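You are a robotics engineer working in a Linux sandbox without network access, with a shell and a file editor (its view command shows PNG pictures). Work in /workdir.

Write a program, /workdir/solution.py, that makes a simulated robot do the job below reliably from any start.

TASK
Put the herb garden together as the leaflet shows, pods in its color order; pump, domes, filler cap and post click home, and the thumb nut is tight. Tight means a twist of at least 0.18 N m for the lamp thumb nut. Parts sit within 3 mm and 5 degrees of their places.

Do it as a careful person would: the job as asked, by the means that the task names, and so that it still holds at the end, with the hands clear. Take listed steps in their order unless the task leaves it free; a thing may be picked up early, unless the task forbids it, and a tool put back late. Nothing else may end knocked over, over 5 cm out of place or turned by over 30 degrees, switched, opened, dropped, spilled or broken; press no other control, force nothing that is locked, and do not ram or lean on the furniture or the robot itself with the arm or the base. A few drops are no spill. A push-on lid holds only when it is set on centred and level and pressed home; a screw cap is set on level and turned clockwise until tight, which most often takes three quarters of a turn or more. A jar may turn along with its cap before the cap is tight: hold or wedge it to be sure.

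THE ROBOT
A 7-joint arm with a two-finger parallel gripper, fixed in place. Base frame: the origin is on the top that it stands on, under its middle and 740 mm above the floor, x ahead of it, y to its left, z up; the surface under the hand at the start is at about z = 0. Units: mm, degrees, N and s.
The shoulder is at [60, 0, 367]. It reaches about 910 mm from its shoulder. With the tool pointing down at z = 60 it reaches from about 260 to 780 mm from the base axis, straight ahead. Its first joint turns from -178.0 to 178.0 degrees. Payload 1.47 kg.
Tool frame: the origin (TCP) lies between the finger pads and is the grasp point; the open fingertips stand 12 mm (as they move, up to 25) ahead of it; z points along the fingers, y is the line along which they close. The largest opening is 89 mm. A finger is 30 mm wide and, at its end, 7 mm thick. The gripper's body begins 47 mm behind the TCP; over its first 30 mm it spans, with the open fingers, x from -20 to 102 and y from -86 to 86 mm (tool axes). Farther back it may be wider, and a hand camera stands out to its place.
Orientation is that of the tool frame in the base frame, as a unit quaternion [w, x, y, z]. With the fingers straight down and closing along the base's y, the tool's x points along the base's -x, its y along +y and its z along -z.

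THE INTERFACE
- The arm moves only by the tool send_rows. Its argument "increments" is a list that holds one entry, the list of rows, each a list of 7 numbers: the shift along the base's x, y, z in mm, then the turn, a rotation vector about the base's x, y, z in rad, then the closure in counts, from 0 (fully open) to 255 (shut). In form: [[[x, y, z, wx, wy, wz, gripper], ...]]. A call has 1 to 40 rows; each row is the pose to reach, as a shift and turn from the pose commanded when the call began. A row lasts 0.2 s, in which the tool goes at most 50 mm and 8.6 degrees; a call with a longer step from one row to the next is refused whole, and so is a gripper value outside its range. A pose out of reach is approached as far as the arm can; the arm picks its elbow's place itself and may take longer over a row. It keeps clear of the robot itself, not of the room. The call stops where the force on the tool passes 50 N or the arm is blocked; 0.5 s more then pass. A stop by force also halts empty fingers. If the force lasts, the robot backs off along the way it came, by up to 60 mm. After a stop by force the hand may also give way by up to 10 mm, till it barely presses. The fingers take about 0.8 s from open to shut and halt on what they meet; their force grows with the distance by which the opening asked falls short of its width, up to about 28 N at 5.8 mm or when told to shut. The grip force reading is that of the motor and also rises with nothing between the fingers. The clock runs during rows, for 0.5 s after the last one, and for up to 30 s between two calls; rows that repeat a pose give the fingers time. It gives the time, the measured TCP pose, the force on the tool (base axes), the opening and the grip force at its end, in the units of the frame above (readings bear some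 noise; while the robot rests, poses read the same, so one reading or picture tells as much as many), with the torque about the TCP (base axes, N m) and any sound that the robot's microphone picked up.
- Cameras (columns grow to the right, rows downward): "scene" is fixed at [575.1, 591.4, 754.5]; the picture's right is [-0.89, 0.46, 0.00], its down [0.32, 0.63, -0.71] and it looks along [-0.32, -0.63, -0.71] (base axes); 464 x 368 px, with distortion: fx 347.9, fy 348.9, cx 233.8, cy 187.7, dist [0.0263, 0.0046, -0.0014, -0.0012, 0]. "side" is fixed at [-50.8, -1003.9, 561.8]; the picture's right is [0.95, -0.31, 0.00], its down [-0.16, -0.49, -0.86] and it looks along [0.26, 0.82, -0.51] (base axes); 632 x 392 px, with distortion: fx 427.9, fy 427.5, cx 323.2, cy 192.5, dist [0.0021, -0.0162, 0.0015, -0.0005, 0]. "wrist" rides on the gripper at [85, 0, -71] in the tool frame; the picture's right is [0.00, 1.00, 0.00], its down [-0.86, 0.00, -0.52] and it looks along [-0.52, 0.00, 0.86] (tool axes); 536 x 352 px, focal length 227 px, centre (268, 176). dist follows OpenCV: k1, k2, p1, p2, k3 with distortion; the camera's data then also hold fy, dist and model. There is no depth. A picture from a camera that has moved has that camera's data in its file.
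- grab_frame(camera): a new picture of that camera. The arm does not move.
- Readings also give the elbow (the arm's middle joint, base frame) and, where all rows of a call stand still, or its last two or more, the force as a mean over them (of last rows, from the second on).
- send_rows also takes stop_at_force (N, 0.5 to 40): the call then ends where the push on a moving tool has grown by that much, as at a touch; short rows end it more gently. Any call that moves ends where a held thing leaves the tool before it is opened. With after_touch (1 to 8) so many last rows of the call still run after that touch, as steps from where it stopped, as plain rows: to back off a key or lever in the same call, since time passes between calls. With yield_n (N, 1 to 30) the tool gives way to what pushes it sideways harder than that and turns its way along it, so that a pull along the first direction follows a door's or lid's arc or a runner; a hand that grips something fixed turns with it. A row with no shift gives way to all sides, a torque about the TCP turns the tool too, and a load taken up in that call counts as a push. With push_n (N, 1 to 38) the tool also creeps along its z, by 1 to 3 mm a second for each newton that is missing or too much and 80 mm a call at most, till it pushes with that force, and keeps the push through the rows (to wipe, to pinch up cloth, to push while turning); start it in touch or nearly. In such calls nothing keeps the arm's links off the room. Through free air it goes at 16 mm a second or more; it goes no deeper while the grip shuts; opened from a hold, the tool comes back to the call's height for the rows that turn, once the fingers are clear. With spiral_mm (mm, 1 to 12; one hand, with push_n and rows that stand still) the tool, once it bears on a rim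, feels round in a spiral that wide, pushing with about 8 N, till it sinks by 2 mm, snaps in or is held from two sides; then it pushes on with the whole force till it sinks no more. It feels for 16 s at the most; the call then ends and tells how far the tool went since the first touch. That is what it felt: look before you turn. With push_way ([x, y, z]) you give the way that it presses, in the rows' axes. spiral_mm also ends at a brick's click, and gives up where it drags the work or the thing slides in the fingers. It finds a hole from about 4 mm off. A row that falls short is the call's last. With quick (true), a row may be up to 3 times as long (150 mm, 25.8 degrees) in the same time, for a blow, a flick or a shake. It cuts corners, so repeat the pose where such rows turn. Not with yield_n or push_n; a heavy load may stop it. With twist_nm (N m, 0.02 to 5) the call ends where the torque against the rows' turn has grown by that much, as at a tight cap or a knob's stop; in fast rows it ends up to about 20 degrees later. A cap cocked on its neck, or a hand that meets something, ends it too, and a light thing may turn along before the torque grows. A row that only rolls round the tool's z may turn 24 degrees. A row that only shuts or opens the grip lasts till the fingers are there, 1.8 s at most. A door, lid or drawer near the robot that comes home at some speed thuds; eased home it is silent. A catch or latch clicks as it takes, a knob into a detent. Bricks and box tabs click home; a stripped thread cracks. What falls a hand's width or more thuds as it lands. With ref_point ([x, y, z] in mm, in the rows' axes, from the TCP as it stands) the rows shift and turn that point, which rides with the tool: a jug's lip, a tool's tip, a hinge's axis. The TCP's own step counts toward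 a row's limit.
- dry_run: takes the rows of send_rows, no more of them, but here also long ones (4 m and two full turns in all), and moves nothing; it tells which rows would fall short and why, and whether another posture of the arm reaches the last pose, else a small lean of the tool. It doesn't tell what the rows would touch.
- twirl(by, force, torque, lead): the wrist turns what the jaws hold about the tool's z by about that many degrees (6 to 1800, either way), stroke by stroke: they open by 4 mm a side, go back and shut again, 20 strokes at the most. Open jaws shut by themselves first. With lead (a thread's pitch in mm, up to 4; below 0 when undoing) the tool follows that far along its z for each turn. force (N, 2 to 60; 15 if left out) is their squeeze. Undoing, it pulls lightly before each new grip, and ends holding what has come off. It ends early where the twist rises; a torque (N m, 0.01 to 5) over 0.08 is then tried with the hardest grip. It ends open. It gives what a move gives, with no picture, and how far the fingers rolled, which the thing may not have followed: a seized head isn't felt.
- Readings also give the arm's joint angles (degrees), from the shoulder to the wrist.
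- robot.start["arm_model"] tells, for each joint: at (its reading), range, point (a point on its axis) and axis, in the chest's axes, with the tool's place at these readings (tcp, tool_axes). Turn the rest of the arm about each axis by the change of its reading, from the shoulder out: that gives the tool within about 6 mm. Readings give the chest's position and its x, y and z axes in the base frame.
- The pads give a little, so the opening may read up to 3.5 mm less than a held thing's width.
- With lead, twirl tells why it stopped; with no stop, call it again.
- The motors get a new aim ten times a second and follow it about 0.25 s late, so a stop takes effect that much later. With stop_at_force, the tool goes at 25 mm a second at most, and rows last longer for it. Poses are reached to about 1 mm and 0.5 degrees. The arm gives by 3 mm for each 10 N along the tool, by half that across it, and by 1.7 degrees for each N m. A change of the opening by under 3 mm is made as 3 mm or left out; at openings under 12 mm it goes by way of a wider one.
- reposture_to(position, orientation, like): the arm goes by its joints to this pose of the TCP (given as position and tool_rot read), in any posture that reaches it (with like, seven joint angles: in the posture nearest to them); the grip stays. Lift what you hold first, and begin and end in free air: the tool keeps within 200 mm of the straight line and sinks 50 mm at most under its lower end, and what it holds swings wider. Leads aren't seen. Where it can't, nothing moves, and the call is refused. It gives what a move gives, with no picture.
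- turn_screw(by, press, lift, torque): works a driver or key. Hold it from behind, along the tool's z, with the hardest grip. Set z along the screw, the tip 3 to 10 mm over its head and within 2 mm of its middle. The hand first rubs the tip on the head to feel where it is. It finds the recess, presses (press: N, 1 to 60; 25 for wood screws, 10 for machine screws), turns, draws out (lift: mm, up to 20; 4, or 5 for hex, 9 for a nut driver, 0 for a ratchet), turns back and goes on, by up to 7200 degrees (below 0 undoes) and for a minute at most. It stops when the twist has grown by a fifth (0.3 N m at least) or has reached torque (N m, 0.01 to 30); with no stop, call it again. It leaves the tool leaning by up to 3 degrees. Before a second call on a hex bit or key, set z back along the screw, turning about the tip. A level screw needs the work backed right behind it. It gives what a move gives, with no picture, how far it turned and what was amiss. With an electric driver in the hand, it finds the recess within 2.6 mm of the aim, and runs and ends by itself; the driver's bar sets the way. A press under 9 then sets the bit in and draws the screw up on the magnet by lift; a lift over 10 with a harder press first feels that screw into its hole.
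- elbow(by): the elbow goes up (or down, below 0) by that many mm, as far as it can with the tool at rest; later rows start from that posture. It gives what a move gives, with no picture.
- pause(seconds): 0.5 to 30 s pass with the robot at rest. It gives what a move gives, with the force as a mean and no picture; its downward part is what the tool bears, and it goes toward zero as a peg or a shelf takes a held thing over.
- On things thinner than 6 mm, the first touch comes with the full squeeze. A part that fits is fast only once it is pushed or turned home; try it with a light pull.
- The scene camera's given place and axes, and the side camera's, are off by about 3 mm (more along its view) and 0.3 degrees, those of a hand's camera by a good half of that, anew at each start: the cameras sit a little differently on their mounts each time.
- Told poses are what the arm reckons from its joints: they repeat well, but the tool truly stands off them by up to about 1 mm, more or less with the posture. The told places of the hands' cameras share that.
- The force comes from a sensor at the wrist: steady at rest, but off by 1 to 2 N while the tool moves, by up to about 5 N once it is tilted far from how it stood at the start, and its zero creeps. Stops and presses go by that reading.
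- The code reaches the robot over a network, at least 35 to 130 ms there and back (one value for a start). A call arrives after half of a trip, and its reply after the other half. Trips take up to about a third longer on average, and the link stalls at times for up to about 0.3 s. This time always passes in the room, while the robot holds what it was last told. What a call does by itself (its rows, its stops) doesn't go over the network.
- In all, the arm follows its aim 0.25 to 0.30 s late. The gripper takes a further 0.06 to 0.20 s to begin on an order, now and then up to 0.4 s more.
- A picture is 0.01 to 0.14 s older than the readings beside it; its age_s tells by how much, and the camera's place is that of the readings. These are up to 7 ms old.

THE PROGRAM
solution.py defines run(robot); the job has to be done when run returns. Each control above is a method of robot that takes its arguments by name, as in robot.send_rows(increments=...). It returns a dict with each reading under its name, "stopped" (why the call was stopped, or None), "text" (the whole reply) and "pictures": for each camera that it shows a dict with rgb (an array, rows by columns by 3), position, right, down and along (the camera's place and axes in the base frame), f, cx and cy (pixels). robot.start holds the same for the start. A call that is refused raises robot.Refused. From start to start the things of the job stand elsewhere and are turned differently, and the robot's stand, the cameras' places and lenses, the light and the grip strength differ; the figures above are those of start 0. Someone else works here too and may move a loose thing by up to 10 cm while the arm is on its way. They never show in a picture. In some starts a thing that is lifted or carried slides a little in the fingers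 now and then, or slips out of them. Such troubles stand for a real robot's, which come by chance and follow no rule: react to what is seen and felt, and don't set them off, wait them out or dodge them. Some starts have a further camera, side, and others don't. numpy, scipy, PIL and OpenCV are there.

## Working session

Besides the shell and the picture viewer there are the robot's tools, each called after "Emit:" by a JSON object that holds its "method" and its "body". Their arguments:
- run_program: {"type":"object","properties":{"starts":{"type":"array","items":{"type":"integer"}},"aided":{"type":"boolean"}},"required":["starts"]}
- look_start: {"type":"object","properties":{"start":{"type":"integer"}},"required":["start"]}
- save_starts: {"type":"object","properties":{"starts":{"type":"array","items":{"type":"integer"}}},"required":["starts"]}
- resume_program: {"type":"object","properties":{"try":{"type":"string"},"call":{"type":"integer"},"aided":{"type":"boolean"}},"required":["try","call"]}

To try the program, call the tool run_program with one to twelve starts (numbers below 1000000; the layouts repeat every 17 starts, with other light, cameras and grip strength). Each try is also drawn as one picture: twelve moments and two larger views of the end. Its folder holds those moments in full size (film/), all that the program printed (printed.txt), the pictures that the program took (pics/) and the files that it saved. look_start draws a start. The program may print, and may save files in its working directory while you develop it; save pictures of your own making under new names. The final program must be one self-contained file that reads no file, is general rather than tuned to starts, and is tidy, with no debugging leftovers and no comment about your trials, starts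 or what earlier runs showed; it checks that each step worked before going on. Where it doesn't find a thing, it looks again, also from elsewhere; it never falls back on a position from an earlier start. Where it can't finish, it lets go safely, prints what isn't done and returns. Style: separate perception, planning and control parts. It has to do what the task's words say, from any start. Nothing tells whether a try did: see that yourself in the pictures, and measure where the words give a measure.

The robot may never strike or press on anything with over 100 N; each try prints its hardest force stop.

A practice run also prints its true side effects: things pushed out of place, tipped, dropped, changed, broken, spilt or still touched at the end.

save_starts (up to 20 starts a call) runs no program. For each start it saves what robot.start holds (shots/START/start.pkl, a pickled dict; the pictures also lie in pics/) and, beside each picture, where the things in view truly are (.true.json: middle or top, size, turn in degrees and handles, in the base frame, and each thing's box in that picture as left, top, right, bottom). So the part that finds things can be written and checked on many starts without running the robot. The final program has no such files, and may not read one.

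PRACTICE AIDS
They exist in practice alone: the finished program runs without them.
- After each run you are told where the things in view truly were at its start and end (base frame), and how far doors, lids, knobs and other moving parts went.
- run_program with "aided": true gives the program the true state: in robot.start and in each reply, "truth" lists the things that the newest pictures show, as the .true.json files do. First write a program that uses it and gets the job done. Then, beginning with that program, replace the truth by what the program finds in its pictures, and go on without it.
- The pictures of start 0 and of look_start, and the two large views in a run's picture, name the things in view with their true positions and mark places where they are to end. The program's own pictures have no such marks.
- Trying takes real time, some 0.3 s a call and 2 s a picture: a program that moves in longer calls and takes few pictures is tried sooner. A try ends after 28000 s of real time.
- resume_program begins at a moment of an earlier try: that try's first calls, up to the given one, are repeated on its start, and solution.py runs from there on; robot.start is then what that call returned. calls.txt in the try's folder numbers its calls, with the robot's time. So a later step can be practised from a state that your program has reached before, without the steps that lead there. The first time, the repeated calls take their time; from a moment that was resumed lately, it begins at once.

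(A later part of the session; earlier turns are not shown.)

```bash
cd /workdir; cat src/c_scene.py src/d_kin.py
```

```text
# ---- The whole scene --------------------------------------------------------

def table_outline(views):
    """Corners of the wooden top that the views show."""
    step, line = 10.0, np.arange(-1100.0, 1100.0, 10.0)
    places = np.stack(np.meshgrid(line, line, [0.0]), axis=-1)[:, :, 0]
    wood, seen = np.zeros((2, len(line), len(line)))
    for view in views:
        index = view.index(places)
        wood += view.fit_of(("wood",))[index]
        seen += view.open[index]
    mask = cv2.morphologyEx((wood > 0.5 * seen).astype(np.uint8), cv2.MORPH_OPEN, np.ones((5, 5), np.uint8))
    patches = cv2.findContours(mask, cv2.RETR_EXTERNAL, cv2.CHAIN_APPROX_SIMPLE)[0]
    if not patches:
        return None
    largest = max(map(cv2.contourArea, patches))
    outline = np.vstack([patch for patch in patches if cv2.contourArea(patch) > 0.25 * largest])
    return cv2.boxPoints(cv2.minAreaRect(outline)) * step + line[0]


def sides_of(corners):
    """Middle, inward normal and length of each side of a convex outline."""
    for a, b in zip(corners, np.roll(corners, 1, axis=0)):
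        normal = unit(np.array([a[1] - b[1], b[0] - a[0]]))
        yield (a + b) / 2, normal * np.sign((corners.mean(axis=0) - a) @ normal), np.linalg.norm(b - a)


class Scene:
    """What is known of the table: the fixtures, the loose parts, and the parts that are built in."""

    def __init__(self, outline):
        self.outline = outline
        self.top, self.stand = Thing(TABLE, np.eye(4)), Thing(STAND, np.eye(4))
        long_sides = sorted(sides_of(outline), key=lambda side: -side[2])[:2]
        middle, normal, _ = max(long_sides, key=lambda side: -side[0] @ side[1])
        wall = Thing(WALL, upright(*(middle + 5 * normal), 0, np.degrees(np.arctan2(normal[0], -normal[1]))))
        self.fixtures, self.loose, self.built = [self.top, self.stand, wall], [], []

    @property
    def things(self):
        return self.fixtures + self.loose + self.built

    @property
    def blinds(self):
        """The things that may hide others."""
        return [thing for thing in self.things if thing.kind not in (TABLE, WALL)]

    def all_of(self, kind):
        return [thing for thing in self.things if thing.kind is kind]

    def first(self, kind):
        return next(iter(self.all_of(kind)), None)

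    def lacking(self, kinds=tuple(KIT)):
        return [kind for kind in kinds if len(self.all_of(kind)) < KIT[kind]]

    def add(self, thing):
        if thing.kind is TANK:
            self.built.insert(0, thing)
        else:
            (self.loose if thing.kind.bands else self.fixtures).append(thing)
        if thing.kind is LEAFLET:
            self.fixtures.append(Thing(LEAFLET_PROP, thing.pose @ inverse(LEAFLET.rests[0])))

    def on_table(self, places, margin=0.0):
        """Which places lie inside the table's outline by at least the margin."""
        return np.all([(places[:, :2] - middle) @ normal > margin for middle, normal, _ in sides_of(self.outline)], axis=0)

    def vacant(self, places, margin=3.0):
        """Which places on the table no known thing stands on."""
        free = self.on_table(places, 5)
        for thing in self.blinds:
            if thing.kind not in (RACK, HOLDER, POST, GAUGE):
                near = free & (np.linalg.norm(places[:, :2] - thing.middle[:2], axis=1) < thing.kind.radius + margin)
                free[near] = thing.distance(places[near] + 8 * UP) > margin
        return free


def credible(sighting):
    return sighting.match > 0.5 and sighting.fit.support > 0.3 and sighting.score > 1.08


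def clash(a, b):
    """Whether two sightings claim the same room."""
    return any(other.distance(carry(one.pose, one.kind.skin)).min() < -2 for one, other in ((a, b), (b, a)))


def gather(scene, kinds, views, centre=(0, 0, 0), radius=1000.0):
    """Looks for what the scene lacks of some kinds, and adds the most credible sightings."""
    sightings = []
    for kind in scene.lacking(kinds):
        wanted = KIT[kind] - len(scene.all_of(kind))
        sightings += search(template_of(kind), views, scene.blinds, centre, radius, wanted + 3, scene.vacant)
    added = []
    for sighting in sorted(filter(credible, sightings), key=lambda sighting: -sighting.score):
        if scene.lacking([sighting.thing.kind]) and not any(clash(sighting.thing, thing) for thing in added):
            added.append(sighting.thing)
            scene.add(sighting.thing)
    return sightings


def best_of(kind, frames, views, others):
    """The one of some rough poses at which a kind lies best on the pictures' edges, with its support."""
    things = [Thing(kind, frame) for frame in frames]
    fits = [align([one], views_of(one, views), others, level_frame(one), level_doubt(one, 4, 5)) for one in things]
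    return max(((fit.support, thing) for fit, thing in zip(fits, things)), key=lambda pair: pair[0], default=(0, None))


def find_rack(scene, views):
    """Finds the rack, which is as wooden as the table, by its row of dark holes."""
    holes = [sighting.thing.pose[:2, 3] for sighting in
             search(template_of(RACK_HOLE), views, scene.blinds, (0, 0, 0), 1000, 14, scene.vacant) if sighting.score > 1]
    frames, pitch = [], RACK_PLACES[1] - RACK_PLACES[0]
    for a, b in itertools.combinations(holes, 2):
        if abs(np.linalg.norm(b - a) - pitch) < 4:
            heading = np.degrees(np.arctan2(*(b - a)[::-1]))
            frames += [upright(*a, 0, heading) @ upright(-x, 0) for x in RACK_PLACES[:3]]
    support, rack = best_of(RACK, frames, views, scene.blinds)
    if support > 0.3:
        scene.add(rack)


def find_holder(scene, views, centre=(0, 0, 0), radius=1000.0):
    """Finds the gauge by its orange top, the post by its shiny top nearby, and the holder under the two."""
    best, found, post = 1.3, (), template_of(POST)
    headings = np.arange(0, 360, 3.0)
    for gauge in search(template_of(GAUGE), views, scene.blinds, centre, radius, 4, scene.vacant)[:2]:
        frames = [upright(*gauge.thing.pose[:2, 3], 0, heading) @ upright(-GAUGE_FROM_POST, 0) for heading in headings]
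        places = np.array([frame[:3, 3] for frame in frames])
        matches = post.match(places, 0, post.sights(places, views, scene.blinds))
        frame = frames[matches.argmax()]
        group = [Thing(HOLDER, frame), Thing(POST, raised(frame, HOLDER_FLOOR)), gauge.thing]
        fit = align(group, views, scene.blinds, gauge.thing.pose, (1, 1, 0, 0, 0, 6))
        if gauge.score + matches.max() + fit.support > best:
            best, found = gauge.score + matches.max() + fit.support, group
    for thing in found:
        scene.add(thing)
    return best


def rest_on_rack(scene, part, views):
    """A part that stands in one of the rack's holes stands on the rack's floor."""
    for rack in scene.all_of(RACK):
        if part.pose[2, 3] < 1 and lean_of(part.pose) < 5 and rack.distance(part.pose[None, :3, 3] + 15 * UP)[0] < 0:
            part.pose = raised(part.pose, RACK_FLOOR)
            align([part], views_of(part, views), scene.blinds, level_frame(part), level_doubt(part, 5, 0))


def read_order(views, leaflet):
    """The pods' colours from left to right as the leaflet draws them, or None if they can't be made out."""
    shifts = grid_of(np.zeros(3), 7, 1.0)
    spots = carry(leaflet.pose, shifts[:, None, None] + LEAFLET_PODS[:, None] + grid_of(np.zeros(3), 2, 1.0))
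    best, order = 0.45, None
    for view in views:
        index = view.index(spots)
        fits = {colour: view.fit_of((colour,))[index].mean(axis=2) for colour in POD_COLOURS}
        for colours in itertools.permutations(POD_COLOURS):
            each = np.array([fits[colour][:, place] for place, colour in enumerate(colours)])
            score = (0.5 * each.mean(axis=0) + 0.5 * np.sort(each, axis=0)[1]).max()
            if score > best:
                best, order = score, colours
    return order


def read_table(scene, views, centre=(0, 0, 0), radius=1000.0):
    """Adds to the scene what it lacks and the views show within a radius of a centre."""
    gather(scene, LARGE, views, centre, radius)
    if scene.lacking([HOLDER]):
        find_holder(scene, views, centre, radius)
    known = list(scene.loose)
    gather(scene, SMALL, views, centre, radius)
    if scene.lacking([RACK]):
        find_rack(scene, views)
    for part in scene.loose:
        if part not in known:
            rest_on_rack(scene, part, views)


# ---- Measuring again from close by ------------------------------------------

def match_of(thing, views, others):
    """How well the views' colours fit a thing where it is."""
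    rests = thing.kind.rests
    template = template_of(thing.kind, int(np.argmax([rest[2, :3] @ thing.pose[2, :3] for rest in rests])))
    frame = thing.pose @ inverse(template.rest)
    places = frame[None, :3, 3]
    return float(template.match(places, yaw_of(frame), template.sights(places, views, others))[0])


def sight_again(scene, thing, views, shift=4.0):
    """A new sighting of a thing near the place where it is known to be."""
    others, seen = [other for other in scene.blinds if other is not thing], Thing(thing.kind, thing.pose)
    fit = align([seen], views, others, level_frame(seen), level_doubt(seen, shift, shift))
    return Sighting(seen, match_of(seen, views, others), fit)


def present(sighting):
    """Whether a sighting bears out that a thing is where it was thought to be."""
    return sighting.fit.support > 0.15 and sighting.score > 0.5


def measure_garden(scene, base, point, views, held=(), shift=4.0):
    """Measures the built-in parts as one, then the base that takes the next part at a point.
    Tells whether the views bear out where they are."""
    others = [*(thing for thing in scene.blinds if thing not in scene.built), *held]
    before = [thing.pose for thing in scene.built]
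    fit = align(scene.built, views, others, pose(point), (shift, shift, 0, 0, 0, shift / 3))
    if fit.support < 0.25 or fit.count < 20:
        for thing, frame in zip(scene.built, before):
            thing.pose = frame
        return fit.count < 20
    if base is not scene.built[0]:
        align([base], views, others + scene.built, pose(point), (1, 1, 0, 0, 0, 0.4 if base.kind is DECK else 0))
    return True


class Load:
    """A part in the fingers: the pose at which it was gripped, and its edges as the camera saw them then."""

    def __init__(self, part, grip, view):
        self.kind, self.grip = part.kind, grip
        self.in_hand = self.gripped = inverse(view.tool) @ part.pose
        self.gripped[1, 3] -= (self.gripped @ grip.frame)[1, 3]
        seen = self.thing(view.tool)
        align([seen], [view], [], self._pads(view), (1.5, 0.5, 1.5, 0.5, 1.5, 0.5))
        self.likeness = likeness_of(seen, view)

    @staticmethod
    def _pads(view):
        """A frame between the pads whose y is the closing line and whose z points up."""
        closing = view.tool[:3, 1]
        across = unit(np.cross(closing, UP))
        return pose(carry(view.tool, (0, 0, 12)), np.c_[across, closing, np.cross(across, closing)])

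    def thing(self, tool):
        return Thing(self.kind, tool @ self.in_hand)

    def follow(self, view):
        """Takes in how far the part has slid since it was gripped."""
        seen = Thing(self.likeness, view.tool @ self.in_hand @ inverse(self.gripped))
        fit = align([seen], [view], [], self._pads(view), (1.5, 0.1, 10, 3, 10, 0.1))
        edges = Edges(view, Thing(self.likeness, view.tool), [])
        pixels = view.project(carry(seen.pose @ inverse(view.tool), edges.points)) - edges.pixels
        evident = fit.support > 0.3 and np.sqrt(np.mean(dot(pixels, edges.normals) ** 2)) > 0.7
        self.in_hand = inverse(view.tool) @ seen.pose @ self.gripped if evident else self.gripped


# =============================================================================
# 3. Planning
# =============================================================================

# ---- The arm ----------------------------------------------------------------

SHOULDER = np.array([60.0, 0.0, 367.0])
UPPER_ARM, ELBOW_OFFSET = 293.0, 52.5
FOREARM, FOREARM_OFFSET = 342.5, 77.5
WRIST_OFFSET, WRIST_TO_TCP = 76.0, 247.0

# The joint ranges that plans keep to, and how near to their ends a joint begins to strain.
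JOINT_LOW = np.array([-170.0, -100, -100, 42, -120, 10, -165])
JOINT_HIGH = np.array([170.0, 110, 100, 175, 120, 165, 165])
JOINT_EASE = np.array([20.0, 20, 30, 20, 40, 20, 35])


def dot(a, b):
    return (a * b).sum(axis=-1)


def tool_pose(place, yaw, tilt=0.0):
    """The tool pointing down with its camera looking along the yaw; a tilt swings the fingers that way."""
    return pose(place, turn("z", yaw) @ turn("y", 180 - tilt))


def forward(joints):
    """Frames of the upper arm, forearm, wrist and tool for seven joint angles."""
    q = joints
    upper = pose(SHOULDER, turn("z", q[0]) @ turn("y", q[1]) @ turn("z", q[2]))
    fore = upper @ pose((ELBOW_OFFSET, 0, UPPER_ARM), turn("y", q[3] - 180) @ turn("x", 180))
    wrist = fore @ pose((FOREARM_OFFSET, 0, FOREARM), turn("z", q[4]) @ turn("y", -q[5]))
    return upper, fore, wrist, wrist @ pose((WRIST_OFFSET, 0, WRIST_TO_TCP), turn("z", q[6]))


def postures(tool):
    """Elbow-up ways to reach a tool pose: joint angles, swivels and elbow places, by the roll of the last joint."""
    tool_x, tool_y, tool_z = tool[:3, :3].T
    roll = np.radians(np.arange(-165.0, 166.0, 3.0))[:, None]
    offset = np.cos(roll) * tool_x - np.sin(roll) * tool_y
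    hinge = -np.sin(roll) * tool_x - np.cos(roll) * tool_y
    reach = tool[:3, 3] - WRIST_TO_TCP * tool_z - WRIST_OFFSET * offset - SHOULDER
    length = np.linalg.norm(reach, axis=1)
    line = reach / length[:, None]
    by_sine = UPPER_ARM * FOREARM_OFFSET + ELBOW_OFFSET * FOREARM
    by_cosine = UPPER_ARM * FOREARM - ELBOW_OFFSET * FOREARM_OFFSET
    squares = UPPER_ARM ** 2 + ELBOW_OFFSET ** 2 + FOREARM ** 2 + FOREARM_OFFSET ** 2
    cosine = (squares - length ** 2) / (2 * np.hypot(by_sine, by_cosine))
    bend = np.arccos(np.clip(cosine, -1, 1)) - np.arctan2(by_sine, by_cosine)
    s, c = np.sin(bend), np.cos(bend)
    a = (UPPER_ARM + FOREARM_OFFSET * s - FOREARM * c) / length
    b = (ELBOW_OFFSET + FOREARM_OFFSET * c + FOREARM * s) / length
    top = unit(UP - line[:, 2:] * line)
    side = np.cross(line, top)
    share = np.hypot(dot(top, hinge), dot(side, hinge))
    needed = (s * b - c * a) * dot(line, hinge) / ((c * b + s * a) * np.maximum(share, 1e-9))
    middle, spread = np.arctan2(dot(side, hinge), dot(top, hinge)), np.arccos(np.clip(needed, -1, 1))
    one, other = wrap(middle + spread, 2 * np.pi), wrap(middle - spread, 2 * np.pi)
    swivel = np.where(np.abs(one) < np.abs(other), one, other)
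    out = np.cos(swivel)[:, None] * top + np.sin(swivel)[:, None] * side
    upper, across = a[:, None] * line + b[:, None] * out, b[:, None] * line - a[:, None] * out
    fore, fore_across = s[:, None] * across - c[:, None] * upper, c[:, None] * across + s[:, None] * upper
    sign = np.where(dot(upper[:, :2], across[:, :2]) >= 0, 1.0, -1.0)
    q1 = np.arctan2(sign * upper[:, 1], sign * upper[:, 0])
    q2 = sign * np.arccos(np.clip(upper[:, 2], -1, 1))
    pitch_axis = np.c_[-np.sin(q1), np.cos(q1), 0 * q1]
    q3 = np.arctan2(dot(across, pitch_axis), dot(across, np.cross(pitch_axis, upper)))
    q6 = np.arctan2(dot(offset, fore), fore @ tool_z)
    rolled = np.cos(q6)[:, None] * offset - np.sin(q6)[:, None] * tool_z
    q5 = np.arctan2(dot(rolled, np.cross(fore, fore_across)), dot(rolled, fore_across))
    joints = np.degrees(np.c_[q1, q2, q3, np.pi - bend, q5, q6, roll])
    real = (np.abs(cosine) < 1) & (np.abs(needed) < 1)
    return joints[real], np.degrees(swivel[real]), (SHOULDER + UPPER_ARM * upper + ELBOW_OFFSET * across)[real]


def squeeze(room, ease):
    """Cost of having little room: 0 with as much as the ease, 1 with none, infinite with less."""
    return np.where(room < 0, np.inf, np.maximum(1 - room / ease, 0) ** 2)


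def easiest_posture(tool):
    """Strain and joint angles of the easiest way to reach a tool pose; the strain is infinite out of reach."""
    joints, swivels, elbows = postures(tool)
    if not len(joints):
        return np.inf, None
    to_elbow, to_pole = (elbows - SHOULDER)[:, :2], POLE - SHOULDER[:2]
    nearest = np.clip(to_elbow @ to_pole / np.maximum(dot(to_elbow, to_elbow), 1), 0, 1)[:, None] * to_elbow
    strains = squeeze(np.minimum(joints - JOINT_LOW, JOINT_HIGH - joints), JOINT_EASE).sum(axis=1)
    strains += 1.5 * squeeze(np.linalg.norm(nearest - to_pole, axis=1) - 105, 60) + (swivels / 35) ** 2
    strains[np.abs(swivels) > 55] = np.inf
    return strains.min(), joints[strains.argmin()]


def arm_balls(joints):
    """Middles and radii of balls that cover the arm from the elbow to the gripper."""
    _, fore, wrist, _ = forward(joints)
    middles = np.vstack([carry(fore, [(0, 0, 0), (77, 0, 110), (77, 0, 190), (77, 0, 270)]),
                         carry(wrist, [(0, 0, 0), (76, 0, 0), (76, 0, 55)])])
    return middles, np.array([60, 48, 48, 48, 54, 50, 44])
```

```bash
cd /workdir; cat src/e_plan.py src/e_step.py
```

```text
# ---- Keeping clear ----------------------------------------------------------

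def gap(a, b, limit):
    """Distance between two things, as far as it is below the limit; below 0 where they overlap."""
    if np.linalg.norm(a.middle - b.middle) > a.kind.radius + b.kind.radius + limit:
        return limit
    for one, other in ((a, b), (b, a)):
        if one.kind.radius < 400:
            points = carry(inverse(other.pose) @ one.pose, one.kind.skin)
            points = points[((points > other.kind.low - limit) & (points < other.kind.high + limit)).all(axis=1)]
            if len(points):
                limit = max(min(limit, other.kind.shape.distance(points).min()), -3.0)
    return limit


class Hand:
    """The gripper at some opening, and the kind that it holds at some pose in the tool's frame."""

    def __init__(self, opening, kind=None, in_hand=None):
        self.opening, self.kind, self.in_hand = opening, kind, in_hand

    def gaps(self, tool, things, limit):
        """How far the gripper (first row) and what it holds (second row) are from each of the things."""
        bodies = [Thing(gripper_kind(round(self.opening)), tool)]
        if self.kind:
            bodies.append(Thing(self.kind, tool @ self.in_hand))
        return np.array([[gap(body, thing, limit) for thing in things] for body in bodies])


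def arm_gap(joints, things, limit=45.0):
    """Distance of the arm from the things, as far as it is below the limit."""
    middles, radii = arm_balls(joints)
    for thing in things:
        points = carry(inverse(thing.pose), middles)
        beyond = np.maximum(thing.kind.low - points, points - thing.kind.high).max(axis=1)
        if (beyond - radii).min() < limit:
            limit = min(limit, (thing.kind.shape.distance(points) - radii).min())
    return limit


def strain_at(tool, opening, things, touching=()):
    """How awkward a pose is for the arm and the empty gripper; it may come very near to what it is touching."""
    strain, joints = easiest_posture(tool)
    if np.isfinite(strain):
        gaps = Hand(opening).gaps(tool, things, 16)[0]
        close = np.array([thing in touching for thing in things])
        strain += squeeze(gaps[close] - 0.3, 1e-6).sum() + 2 * squeeze(gaps[~close] - 3, 13).sum()
    if np.isfinite(strain):
        strain += squeeze(arm_gap(joints, things) - 5, 35)
    return float(strain)


def between(start, goal, step, degrees=7.0):
    """Poses along the straight way from one pose to another, without the first."""
    shift, spin = goal[:3, 3] - start[:3, 3], rotvec(goal[:3, :3] @ start[:3, :3].T)
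    count = int(max(np.linalg.norm(shift) / step, np.degrees(np.linalg.norm(spin)) / degrees)) + 1
    return [pose(start[:3, 3] + share * shift, cv2.Rodrigues(share * spin)[0] @ start[:3, :3])
            for share in np.arange(1, count + 1) / count]


def leaves_freely(corners, hand, things):
    """Whether a way that begins among things comes no nearer to any of them than it must."""
    first = hand.gaps(corners[0], things, 5)
    needed = np.where(first < -2, -np.inf, np.minimum(first - 0.8, 4))
    for start, goal in zip(corners, corners[1:]):
        strain, joints = easiest_posture(goal)
        if not np.isfinite(strain) or arm_gap(joints, things) < 5:
            return False
        if any((hand.gaps(tool, things, 5) < needed).any() for tool in between(start, goal, 12)):
            return False
    return True


def way_out(tool, height, hand, things):
    """Corners of a way from a pose among things up into free air: straight up, or else first aside."""
    ways = [[height * UP], [-height * tool[:3, 2] / max(-tool[2, 2], 0.6)]]
    for lift, heading in itertools.product((14, 32), range(0, 360, 45)):
        aside = 40 * turn("z", heading)[:, 0]
        ways.append([lift * UP, lift * UP + aside, height * UP + aside])
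    return first_free([[shifted(tool, offset) for offset in way] for way in ways], tool, hand, things)


def first_free(ways, tool, hand, things):
    """The first of some ways that leads freely from a pose into free air; None if none does."""
    return next((way for way in ways
                 if hand.gaps(way[-1], things, 10).min() > 6 and leaves_freely([tool, *way], hand, things)), None)


def way_from_under(part, things, height):
    """Poses that lead a part out from under something that overhangs it; none if it can be lifted straight up."""
    things = [thing for thing in things if thing.kind is not TABLE and gap(part, thing, 160) < 160]

    def pose_of(cell):
        x, y, z, spin = np.multiply(cell, (14, 14, 12.5, 5))
        return pose(part.pose[:3, 3] + (x, y, z), turn("z", spin) @ part.pose[:3, :3])

    @functools.lru_cache(maxsize=None)
    def room(cell):
        moved = Thing(part.kind, pose_of(cell))
        return min((gap(moved, thing, 16) for thing in things), default=16)

    top = int(height / 12.5)
    if min(room((0, 0, z, 0)) for z in range(1, top + 1)) > min(3, room((0, 0, 0, 0)) - 0.8):
        return []
    moves = [move for move in itertools.product((-1, 0, 1), repeat=4) if np.abs(move).sum() == 1]
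    queue, seen = [(0, 0, [(0, 0, 1, 0)])], set()
    while queue and len(seen) < 6000:
        cells = heapq.heappop(queue)[-1]
        if cells[-1][2] == top:
            return [pose_of(np.add(a, b) / 2) for a, b in zip([cells[0], *cells], [*cells, cells[-1]])]
        for cell in {tuple(np.add(cells[-1], move).tolist()) for move in moves} - seen:
            seen.add(cell)
            if cell[2] > 0 and room(cell) > 4:
                heapq.heappush(queue, (-int(min(room(cell), 13)), len(cells) - 2 * cell[2], [*cells, cell]))
    return []


# ---- Routes through free air ------------------------------------------------

def to_polar(tool, roll):
    """A tool pose as bearing, range, height, twist and two leans about the arm's base; the twist lies near the roll."""
    x, y, z = tool[:3, 3] - SHOULDER * (1, 1, 0)
    bearing = np.degrees(np.arctan2(y, x))
    local = turn("z", -bearing) @ tool[:3, :3]
    lean = unit(np.cross(-UP, local[:, 2])) * np.arccos(np.clip(-local[2, 2], -1, 1))
    level = cv2.Rodrigues(-lean)[0] @ local
    twist = roll + wrap(-np.degrees(np.arctan2(level[1, 0], level[0, 0])) - roll)
    return np.array([bearing, np.hypot(x, y), z, twist, *np.degrees(lean[:2])])


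def from_polar(polar):
    bearing, radius, z, twist, *lean = polar
    local = nudge((radius, 0, z, *lean, 0)) @ tool_pose((0, 0, 0), 180 - twist)
    return upright(SHOULDER[0], SHOULDER[1], 0, bearing) @ local


def posture_near(polar):
    """Joint angles for a polar pose, moved in or out as little as is needed to reach it with ease."""
    for shift in (0, -25, 25, -50, 50, -90, 90, -140):
        strain, joints = easiest_posture(from_polar(polar + (0, shift, 0, 0, 0, 0)))
        if strain < 1.5:
            return joints
    return None


def joint_line(start, goal):
    """Postures along the straight way between two, without the first."""
    levers = np.array([600, 600, 300, 400, 200, 200, 200])
    count = int(np.linalg.norm(np.radians(goal - start) * levers) / 25) + 1
    return [start + (goal - start) * k / count for k in range(1, count + 1)]


def detours(first, last):
    """Polar poses to pass between two ends, ever higher and wider round the arm's column."""
    low = min(first[2], last[2])
    options = itertools.product(range(0, int(max(540 - low, 1)), 40), (0, 70, 150), (None, 0, 1))
    for climb, bulge, turning in sorted(options, key=lambda o: o[0] + o[1] + 60 * (o[2] is not None)):
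        above = [np.r_[end[:2], max(end[2], low + climb), end[3:]] for end in (first, last)]
        out = [np.r_[end[0], max(end[1], min(end[1] + bulge, 480)), end[2:]] for end in above]
        across = list(out)
        if turning is not None:
            across.insert(1, np.r_[out[turning][:3], out[1 - turning][3:]])
        corners = [first, above[0], *across, above[1], last]
        vias = [a + (b - a) * share for a, b in zip(corners, corners[1:]) if np.abs(b - a).max() > 8
                for share in span(0, 1, 75 / max(abs(b[0] - a[0]), 1))[1:]]
        yield vias[:-1]


def route(joints, goal, hand, things):
    """Postures that lead through free air to a tool pose, as low as is safe; None if there are none."""
    strain, final = easiest_posture(goal)
    if not np.isfinite(strain):
        return None
    start = forward(joints)[3]
    ends = [(tool[:3, 3], hand.gaps(tool, things, 25).min(), arm_gap(angles, things))
            for tool, angles in ((start, joints), (goal, final))]

    def shortfall(stations, worst):
        """By how much a route falls short of the room that it should have; gives up beyond the worst."""
        passed = [angles for a, b in zip([joints, *stations], stations) for angles in joint_line(a, b)]
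        short = 0.0
        for angles in passed[3::4] + passed[1::4] + passed[::2]:
            tool = forward(angles)[3]
            wanted = min(22, *(room - 1.5 + 0.15 * np.linalg.norm(tool[:3, 3] - place) for place, room, _ in ends))
            room = hand.gaps(tool, things, 25).min()
            if room < min(wanted, 5) or arm_gap(angles, things) < min(8, ends[0][2] - 2, ends[1][2] - 2):
                return np.inf
            short = max(short, wanted - room)
            if short >= worst:
                break
        return short

    best, worst = None, np.inf
    for number, vias in enumerate(detours(to_polar(start, joints[6]), to_polar(goal, final[6]))):
        stations = [*map(posture_near, vias), final]
        short = shortfall(stations, worst) if all(angles is not None for angles in stations) else np.inf
        if short < worst:
            best, worst = stations, short
        if worst <= max(0, number - 30) / 6:
            break
    return best


# ---- Grips ------------------------------------------------------------------

FULL_OPENING = 88.0
LIFT = 85.0         # how high a part is lifted before it travels

# Where a part that would hide its seat from the camera waits instead, from the place over the seat.
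PEEKS = {DECK: ((0, 70, 15), (0, -85, 15)), LAMP: ((45, 0, 5), (-45, 0, 5))}


class Grip:
    """A way to hold a kind: the tool's pose in the kind's frame, the width between the jaws, and its drawback."""

    def __init__(self, frame, width, drawback):
        self.frame, self.width, self.drawback = frame, width, drawback
        self.wide, self.loose = min(width + 16, FULL_OPENING), width + 8


@functools.lru_cache(maxsize=None)
def grips_of(kind, tilts):
    """Grips on a kind's bands with the tool tilted about its closing line, the soundest first."""
    grips = []
    for (heading, width, x, y, low, high), tilt in itertools.product(kind.bands, tilts):
        half, tip = (high - low) / 2, fingertip(width)
        band = np.c_[np.full(21, x), np.full(21, y), np.linspace(low, high, 21)]
        depths = np.arange(max(half, 12 if abs(tilt) >= 40 else 0), -half, -2.5)[:5]
        for side, depth in itertools.product((0, -7, 7) if abs(tilt) > 5 else (0,), depths):
            frame = tool_pose(band[10], heading, tilt) @ pose((-side, 0, depth - tip))
            on_pad = carry(inverse(frame), band)
            share = np.mean((np.abs(on_pad[:, 0]) < 13) & (on_pad[:, 2] < tip + 0.1))
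            jaws = Thing(gripper_kind(width + 2), frame)
            if 2 * half * share >= 5 and gap(jaws, Thing(kind, np.eye(4)), 2) > 0.5:
                drawback = 2.5 * (1 - share) ** 2 + 0.4 * (tilt != 0) + (tilt / 30) ** 2 + abs(side) / 40
                grips.append(Grip(frame, width, drawback))
    return sorted(grips, key=lambda grip: grip.drawback)


class Stop:
    """A tool pose among things, as one of a thing's like poses gives it, with the way out from there."""

    def __init__(self, strain, spin, tool):
        self.strain, self.spin, self.tool = strain, spin, tool
        self.way_out = self.way_in = None


def stops_at(frame, kind, hold, openings, things, touching, bound=np.inf):
    """Stops for a tool pose (hold) in the frame of a kind, turned in all ways that leave it the same; best first."""
    tools = [(spin, frame @ spin @ hold) for spin in kind.spins()]
    ranked = sorted(((easiest_posture(tool)[0], spin, tool) for spin, tool in tools if tool[2, 2] < -0.45),
                    key=lambda entry: entry[0])
    stops = []
    for strain, spin, tool in ranked:
        if strain < bound:
            strain = strain_at(tool, openings[0], things, touching)
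        for opening in openings[1:] if strain < bound else ():
            strain = max(strain, strain_at(tool, opening, things, touching))
        if strain < bound:
            stops.append(Stop(strain, spin, tool))
    return sorted(stops, key=lambda stop: stop.strain)


def plan_pick(part, grip, things, touching, escape, bound=np.inf):
    """The best stop for taking a part with a grip, with its ways in and out; None if there is none."""
    others = [thing for thing in things if thing is not part]
    load = Hand(grip.width, part.kind, inverse(grip.frame))
    for stop in stops_at(part.pose, part.kind, grip.frame, (grip.wide, grip.width), others, touching, bound)[:4]:
        if escape:
            stop.way_out = first_free([[frame @ stop.spin @ grip.frame for frame in escape]], stop.tool, load, others)
        else:
            stop.way_out = way_out(stop.tool, LIFT, load, others)
        stop.way_in = stop.way_out and way_out(stop.tool, 65, Hand(grip.wide), things)
        if stop.way_in:
            stop.strain += 0.3 * (len(stop.way_in) - 1)
            return stop
    return None


def plan_put(kind, hold, grip, target, things, bound=np.inf):
    """The best stop for setting a held kind down at a target; None if there is none."""
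    for stop in stops_at(target.pose, kind, hold, (grip.loose, grip.width), things, target.touching, bound)[:4]:
        over, load = raised(stop.tool, target.hover), Hand(grip.width, kind, inverse(hold))
        ways = [[over, shifted(over, target.pose[:3, :3] @ aside)] for aside in PEEKS.get(kind, ())] + [[over]]
        loaded = [thing for thing in things if thing not in target.touching]
        stop.way_in = next((way for way in ways if leaves_freely([stop.tool, *way], load, loaded)), None)
        if stop.way_in:
            stop.way_out = way_out(stop.tool, 60, Hand(grip.loose), [*things, Thing(kind, target.pose)])
            if stop.way_out:
                return stop
    return None


class Target:
    """A pose at which to set a part down, what it touches there, and how high it hovers first."""

    def __init__(self, frame, touching, hover, on_table=False):
        self.pose, self.touching, self.hover, self.on_table = frame, touching, hover, on_table


class Transfer:
    """How to bring a part to a target in one grip."""

    def __init__(self, part, grip, pick, target, put):
        self.part, self.grip, self.pick, self.target, self.put = part, grip, pick, target, put
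        self.strain = grip.drawback + pick.strain + put.strain


def plan_transfer(part, grips, targets, things, touching, bound=np.inf):
    """The least awkward transfer of a part to one of the targets, if one is under the bound."""
    best, others = None, [thing for thing in things if thing is not part]
    escape = way_from_under(part, others, LIFT + 45)
    for grip in grips:
        if grip.drawback >= bound:
            break
        pick = plan_pick(part, grip, things, touching, escape, bound - grip.drawback)
        for target in targets if pick else ():
            put = plan_put(part.kind, grip.frame, grip, target, others, bound - grip.drawback - pick.strain)
            if put:
                best = Transfer(part, grip, pick, target, put)
                bound = best.strain - 0.15
    return best


# ---- Views ------------------------------------------------------------------

CAMERA_PLACE = np.array([85.0, 0.0, -71.0])
CLEAR_SIGHT = unit(np.array([-0.3, 0.0, 0.95]))     # a line of sight that passes the fingers, in the tool's frame
LOOK_DOWN = -21.0                                   # the tilt at which that line is about plumb


def viewing_pose(point, distance, yaw, tilt):
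    """The tool pose from which the camera sees a point at a distance."""
    return tool_pose(point, yaw, tilt) @ pose(-CAMERA_PLACE - distance * CLEAR_SIGHT)


def survey_ring(radius, height, bearings, side):
    """Tool poses that look down on a circle round the arm, with the camera turned to one side."""
    return [viewing_pose(SHOULDER * (1, 1, 0) + radius * turn("z", bearing)[:, 0], height, bearing + side, LOOK_DOWN)
            for bearing in bearings]


def plan_view(point, distance, things, yaws, tilts, subject=()):
    """The easiest pose from which a point is in clear sight; None if there is none."""
    best, bound = None, np.inf
    for extra, tilt, yaw in itertools.product((0, 50, 110), tilts, yaws):
        drawback = extra / 100 + abs(tilt - tilts[0]) / 40
        tool = viewing_pose(point, distance + extra, yaw, tilt)
        strain, joints = easiest_posture(tool)
        if strain + drawback >= bound or arm_gap(joints, things) < 20:
            continue
        hidden = any(thing.hides(np.array([point]), carry(tool, CAMERA_PLACE), 6)[0]
                     for thing in things if thing not in subject and thing.distance(np.array([point]))[0] > 8)
        if strain + drawback + 2 * hidden < bound and Hand(FULL_OPENING).gaps(tool, things, 30).min() > 25:
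            best, bound = tool, strain + drawback + 2 * hidden
    return best


# ---- The leaflet's steps ----------------------------------------------------

TILTS = (0, 12, -12, 22, -22, 32, -32)
EASY = 3.0      # a transfer that strains more than this is compared with one by way of a new grip

# The parts that click home: the opening with which the fingertips press on them, and the height of their top.
CROWNS = {PUMP: (14, 30.0), DOME: (0, 38.0), CAP: (0, 24.0), POST: (0, 236.0)}


class Step:
    """The fitting of one part.

    base, place  the step whose part this one sits on, and its seat there
    entry        how far above its seat the part meets what takes it
    hover        how far above its seat the part waits while the camera measures
    part         the part, once it has been let go in its seat
    """

    def __init__(self, name, kind, base=None, place=(0, 0, 0), entry=0.0, hover=0.0):
        self.name, self.kind, self.base, self.place, self.entry, self.hover = name, kind, base, place, entry, hover
        self.tilts = (0,) if kind is NUT else TILTS
        self.slack = min(entry - 2.5, 8.0) if kind in CROWNS else 2.5
        self.part, self.home, self.done = None, False, False

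    @property
    def bases(self):
        return [self.base, *self.base.bases] if self.base else []

    @property
    def target(self):
        touching = [step.part for step in self.bases] if self.base.base else []
        return Target(self.base.part.pose @ pose(self.place), touching, self.hover)


def leaflet_steps(tank, order):
    """The fittings in the leaflet's order, for the pods' colours from left to right."""
    start = Step("tank", TANK)
    start.part, start.done = tank, True
    pump = Step("pump", PUMP, start, (0, -5, 11), 7, 95)
    deck = Step("deck", DECK, start, (0, 0, 79.5), 9, 30)
    baskets = [Step(f"basket {n + 1}", BASKET, deck, (x, POD_ROW, -29), 42, 60) for n, x in enumerate(POD_PLACES)]
    pods = [Step(f"{colour} pod", PODS[colour], basket, (0, 0, 3.5), 53.5, 72) for colour, basket in zip(order, baskets)]
    domes = [Step(f"dome {n + 1}", DOME, pod, (0, 0, 41), 23, 45) for n, pod in enumerate(pods)]
    gauge = Step("gauge", GAUGE, deck, (-108, FRONT_ROW, -47.5), 60.5, 80)
    cap = Step("filler cap", CAP, deck, (108, FRONT_ROW, 4.1), 9, 45)
    post = Step("post", POST, start, (0, SOCKET, 17.3), 68.7, 90)
    lamp = Step("lamp", LAMP, post, (0, 0, 201.7), 34, 55)
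    nut = Step("thumb nut", NUT, lamp, (0, 0, 24), 10.5, 30)
    return [pump, deck, *baskets, *pods, *domes, gauge, cap, post, lamp, nut]


def supports(scene):
    """What loose parts stand on."""
    return [scene.top, *scene.all_of(HOLDER), *scene.all_of(RACK)]


def free_spots(scene, part, count=4):
    """Targets on the table, in easy reach and with room round them, at which a part can be set down."""
    places = grid_of(SHOULDER * (1, 1, 0), 620, 25)
    ranges = np.linalg.norm(places[:, :2] - SHOULDER[:2], axis=1)
    width = np.linalg.norm((part.kind.high - part.kind.low)[:2]) / 2
    others = [thing for thing in scene.blinds if thing is not part]
    room = np.min([thing.distance(places + height * UP) for thing in others for height in (15, 70, 140)], axis=0)
    cost = 3 * squeeze(room - min(width, 70) - 12, 90) + ((ranges - 430) / 220) ** 2
    cost += np.linalg.norm(places[:, :2] - part.middle[:2], axis=1) / 900
    cost[~scene.on_table(places, width + 60)] = np.inf
    stance = upright(-part.kind.middle[0], -part.kind.middle[1])
    targets = []
    while len(targets) < count and np.isfinite(cost.min()):
        place = places[cost.argmin()]
        cost[np.linalg.norm(places - place, axis=1) < 90] = np.inf
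        for yaw in np.arange(0, part.kind.period or 1, 45):
            frame = upright(*place, yaw_of(part.pose) + yaw) @ stance
            if min(gap(Thing(part.kind, frame), thing, 12) for thing in others) >= 12:
                targets.append(Target(frame, [scene.top], LIFT, on_table=True))
    return targets


def plan_step(scene, step):
    """The loose part that is easiest to fit and its transfer: to its seat, or else to a spot from which a better
    grip can be had. None if there is neither."""
    parts = [part for part in scene.loose if part.kind is step.kind]
    seated, best, bound = grips_of(step.kind, step.tilts), None, np.inf
    for part in sorted(parts, key=lambda part: abs(np.linalg.norm(part.middle - SHOULDER) - 550)):
        transfer = plan_transfer(part, seated, [step.target], scene.things, supports(scene), bound)
        if transfer:
            best, bound = transfer, transfer.strain - 0.15
    for part in parts if bound > EASY else ():
        others = [thing for thing in scene.things if thing is not part]
        spots = [spot for spot in free_spots(scene, part)[:8] if
                 plan_transfer(Thing(part.kind, spot.pose), seated, [step.target], others, supports(scene), bound - 1.2)]
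        transfer = spots and plan_transfer(part, grips_of(part.kind, TILTS), spots, scene.things, supports(scene), bound)
        if transfer:
            best, bound = transfer, transfer.strain - 0.15
    return best


def plan_press(scene, step):
    """The opening and the stop with which the fingertips press on a part's top; None if there is none."""
    opening, height = CROWNS[step.kind]
    things = [thing for thing in scene.things if thing is not step.part]
    best, bound = None, np.inf
    for tilt, heading in itertools.product(TILTS, (0, 90) if step.kind.period == 180 else (0,)):
        frame = tool_pose((0, 0, height), heading, tilt) @ pose((-14 * np.sign(tilt), 0, -fingertip(opening)))
        drawback = 0.5 * (tilt != 0) + (tilt / 25) ** 2
        for stop in stops_at(step.target.pose, step.kind, frame, (opening,), things, (), bound - drawback)[:3]:
            stop.way_in = way_out(stop.tool, 45, Hand(opening), things)
            if stop.way_in:
                best, bound = stop, stop.strain + drawback - 0.1
                break
    return best
```

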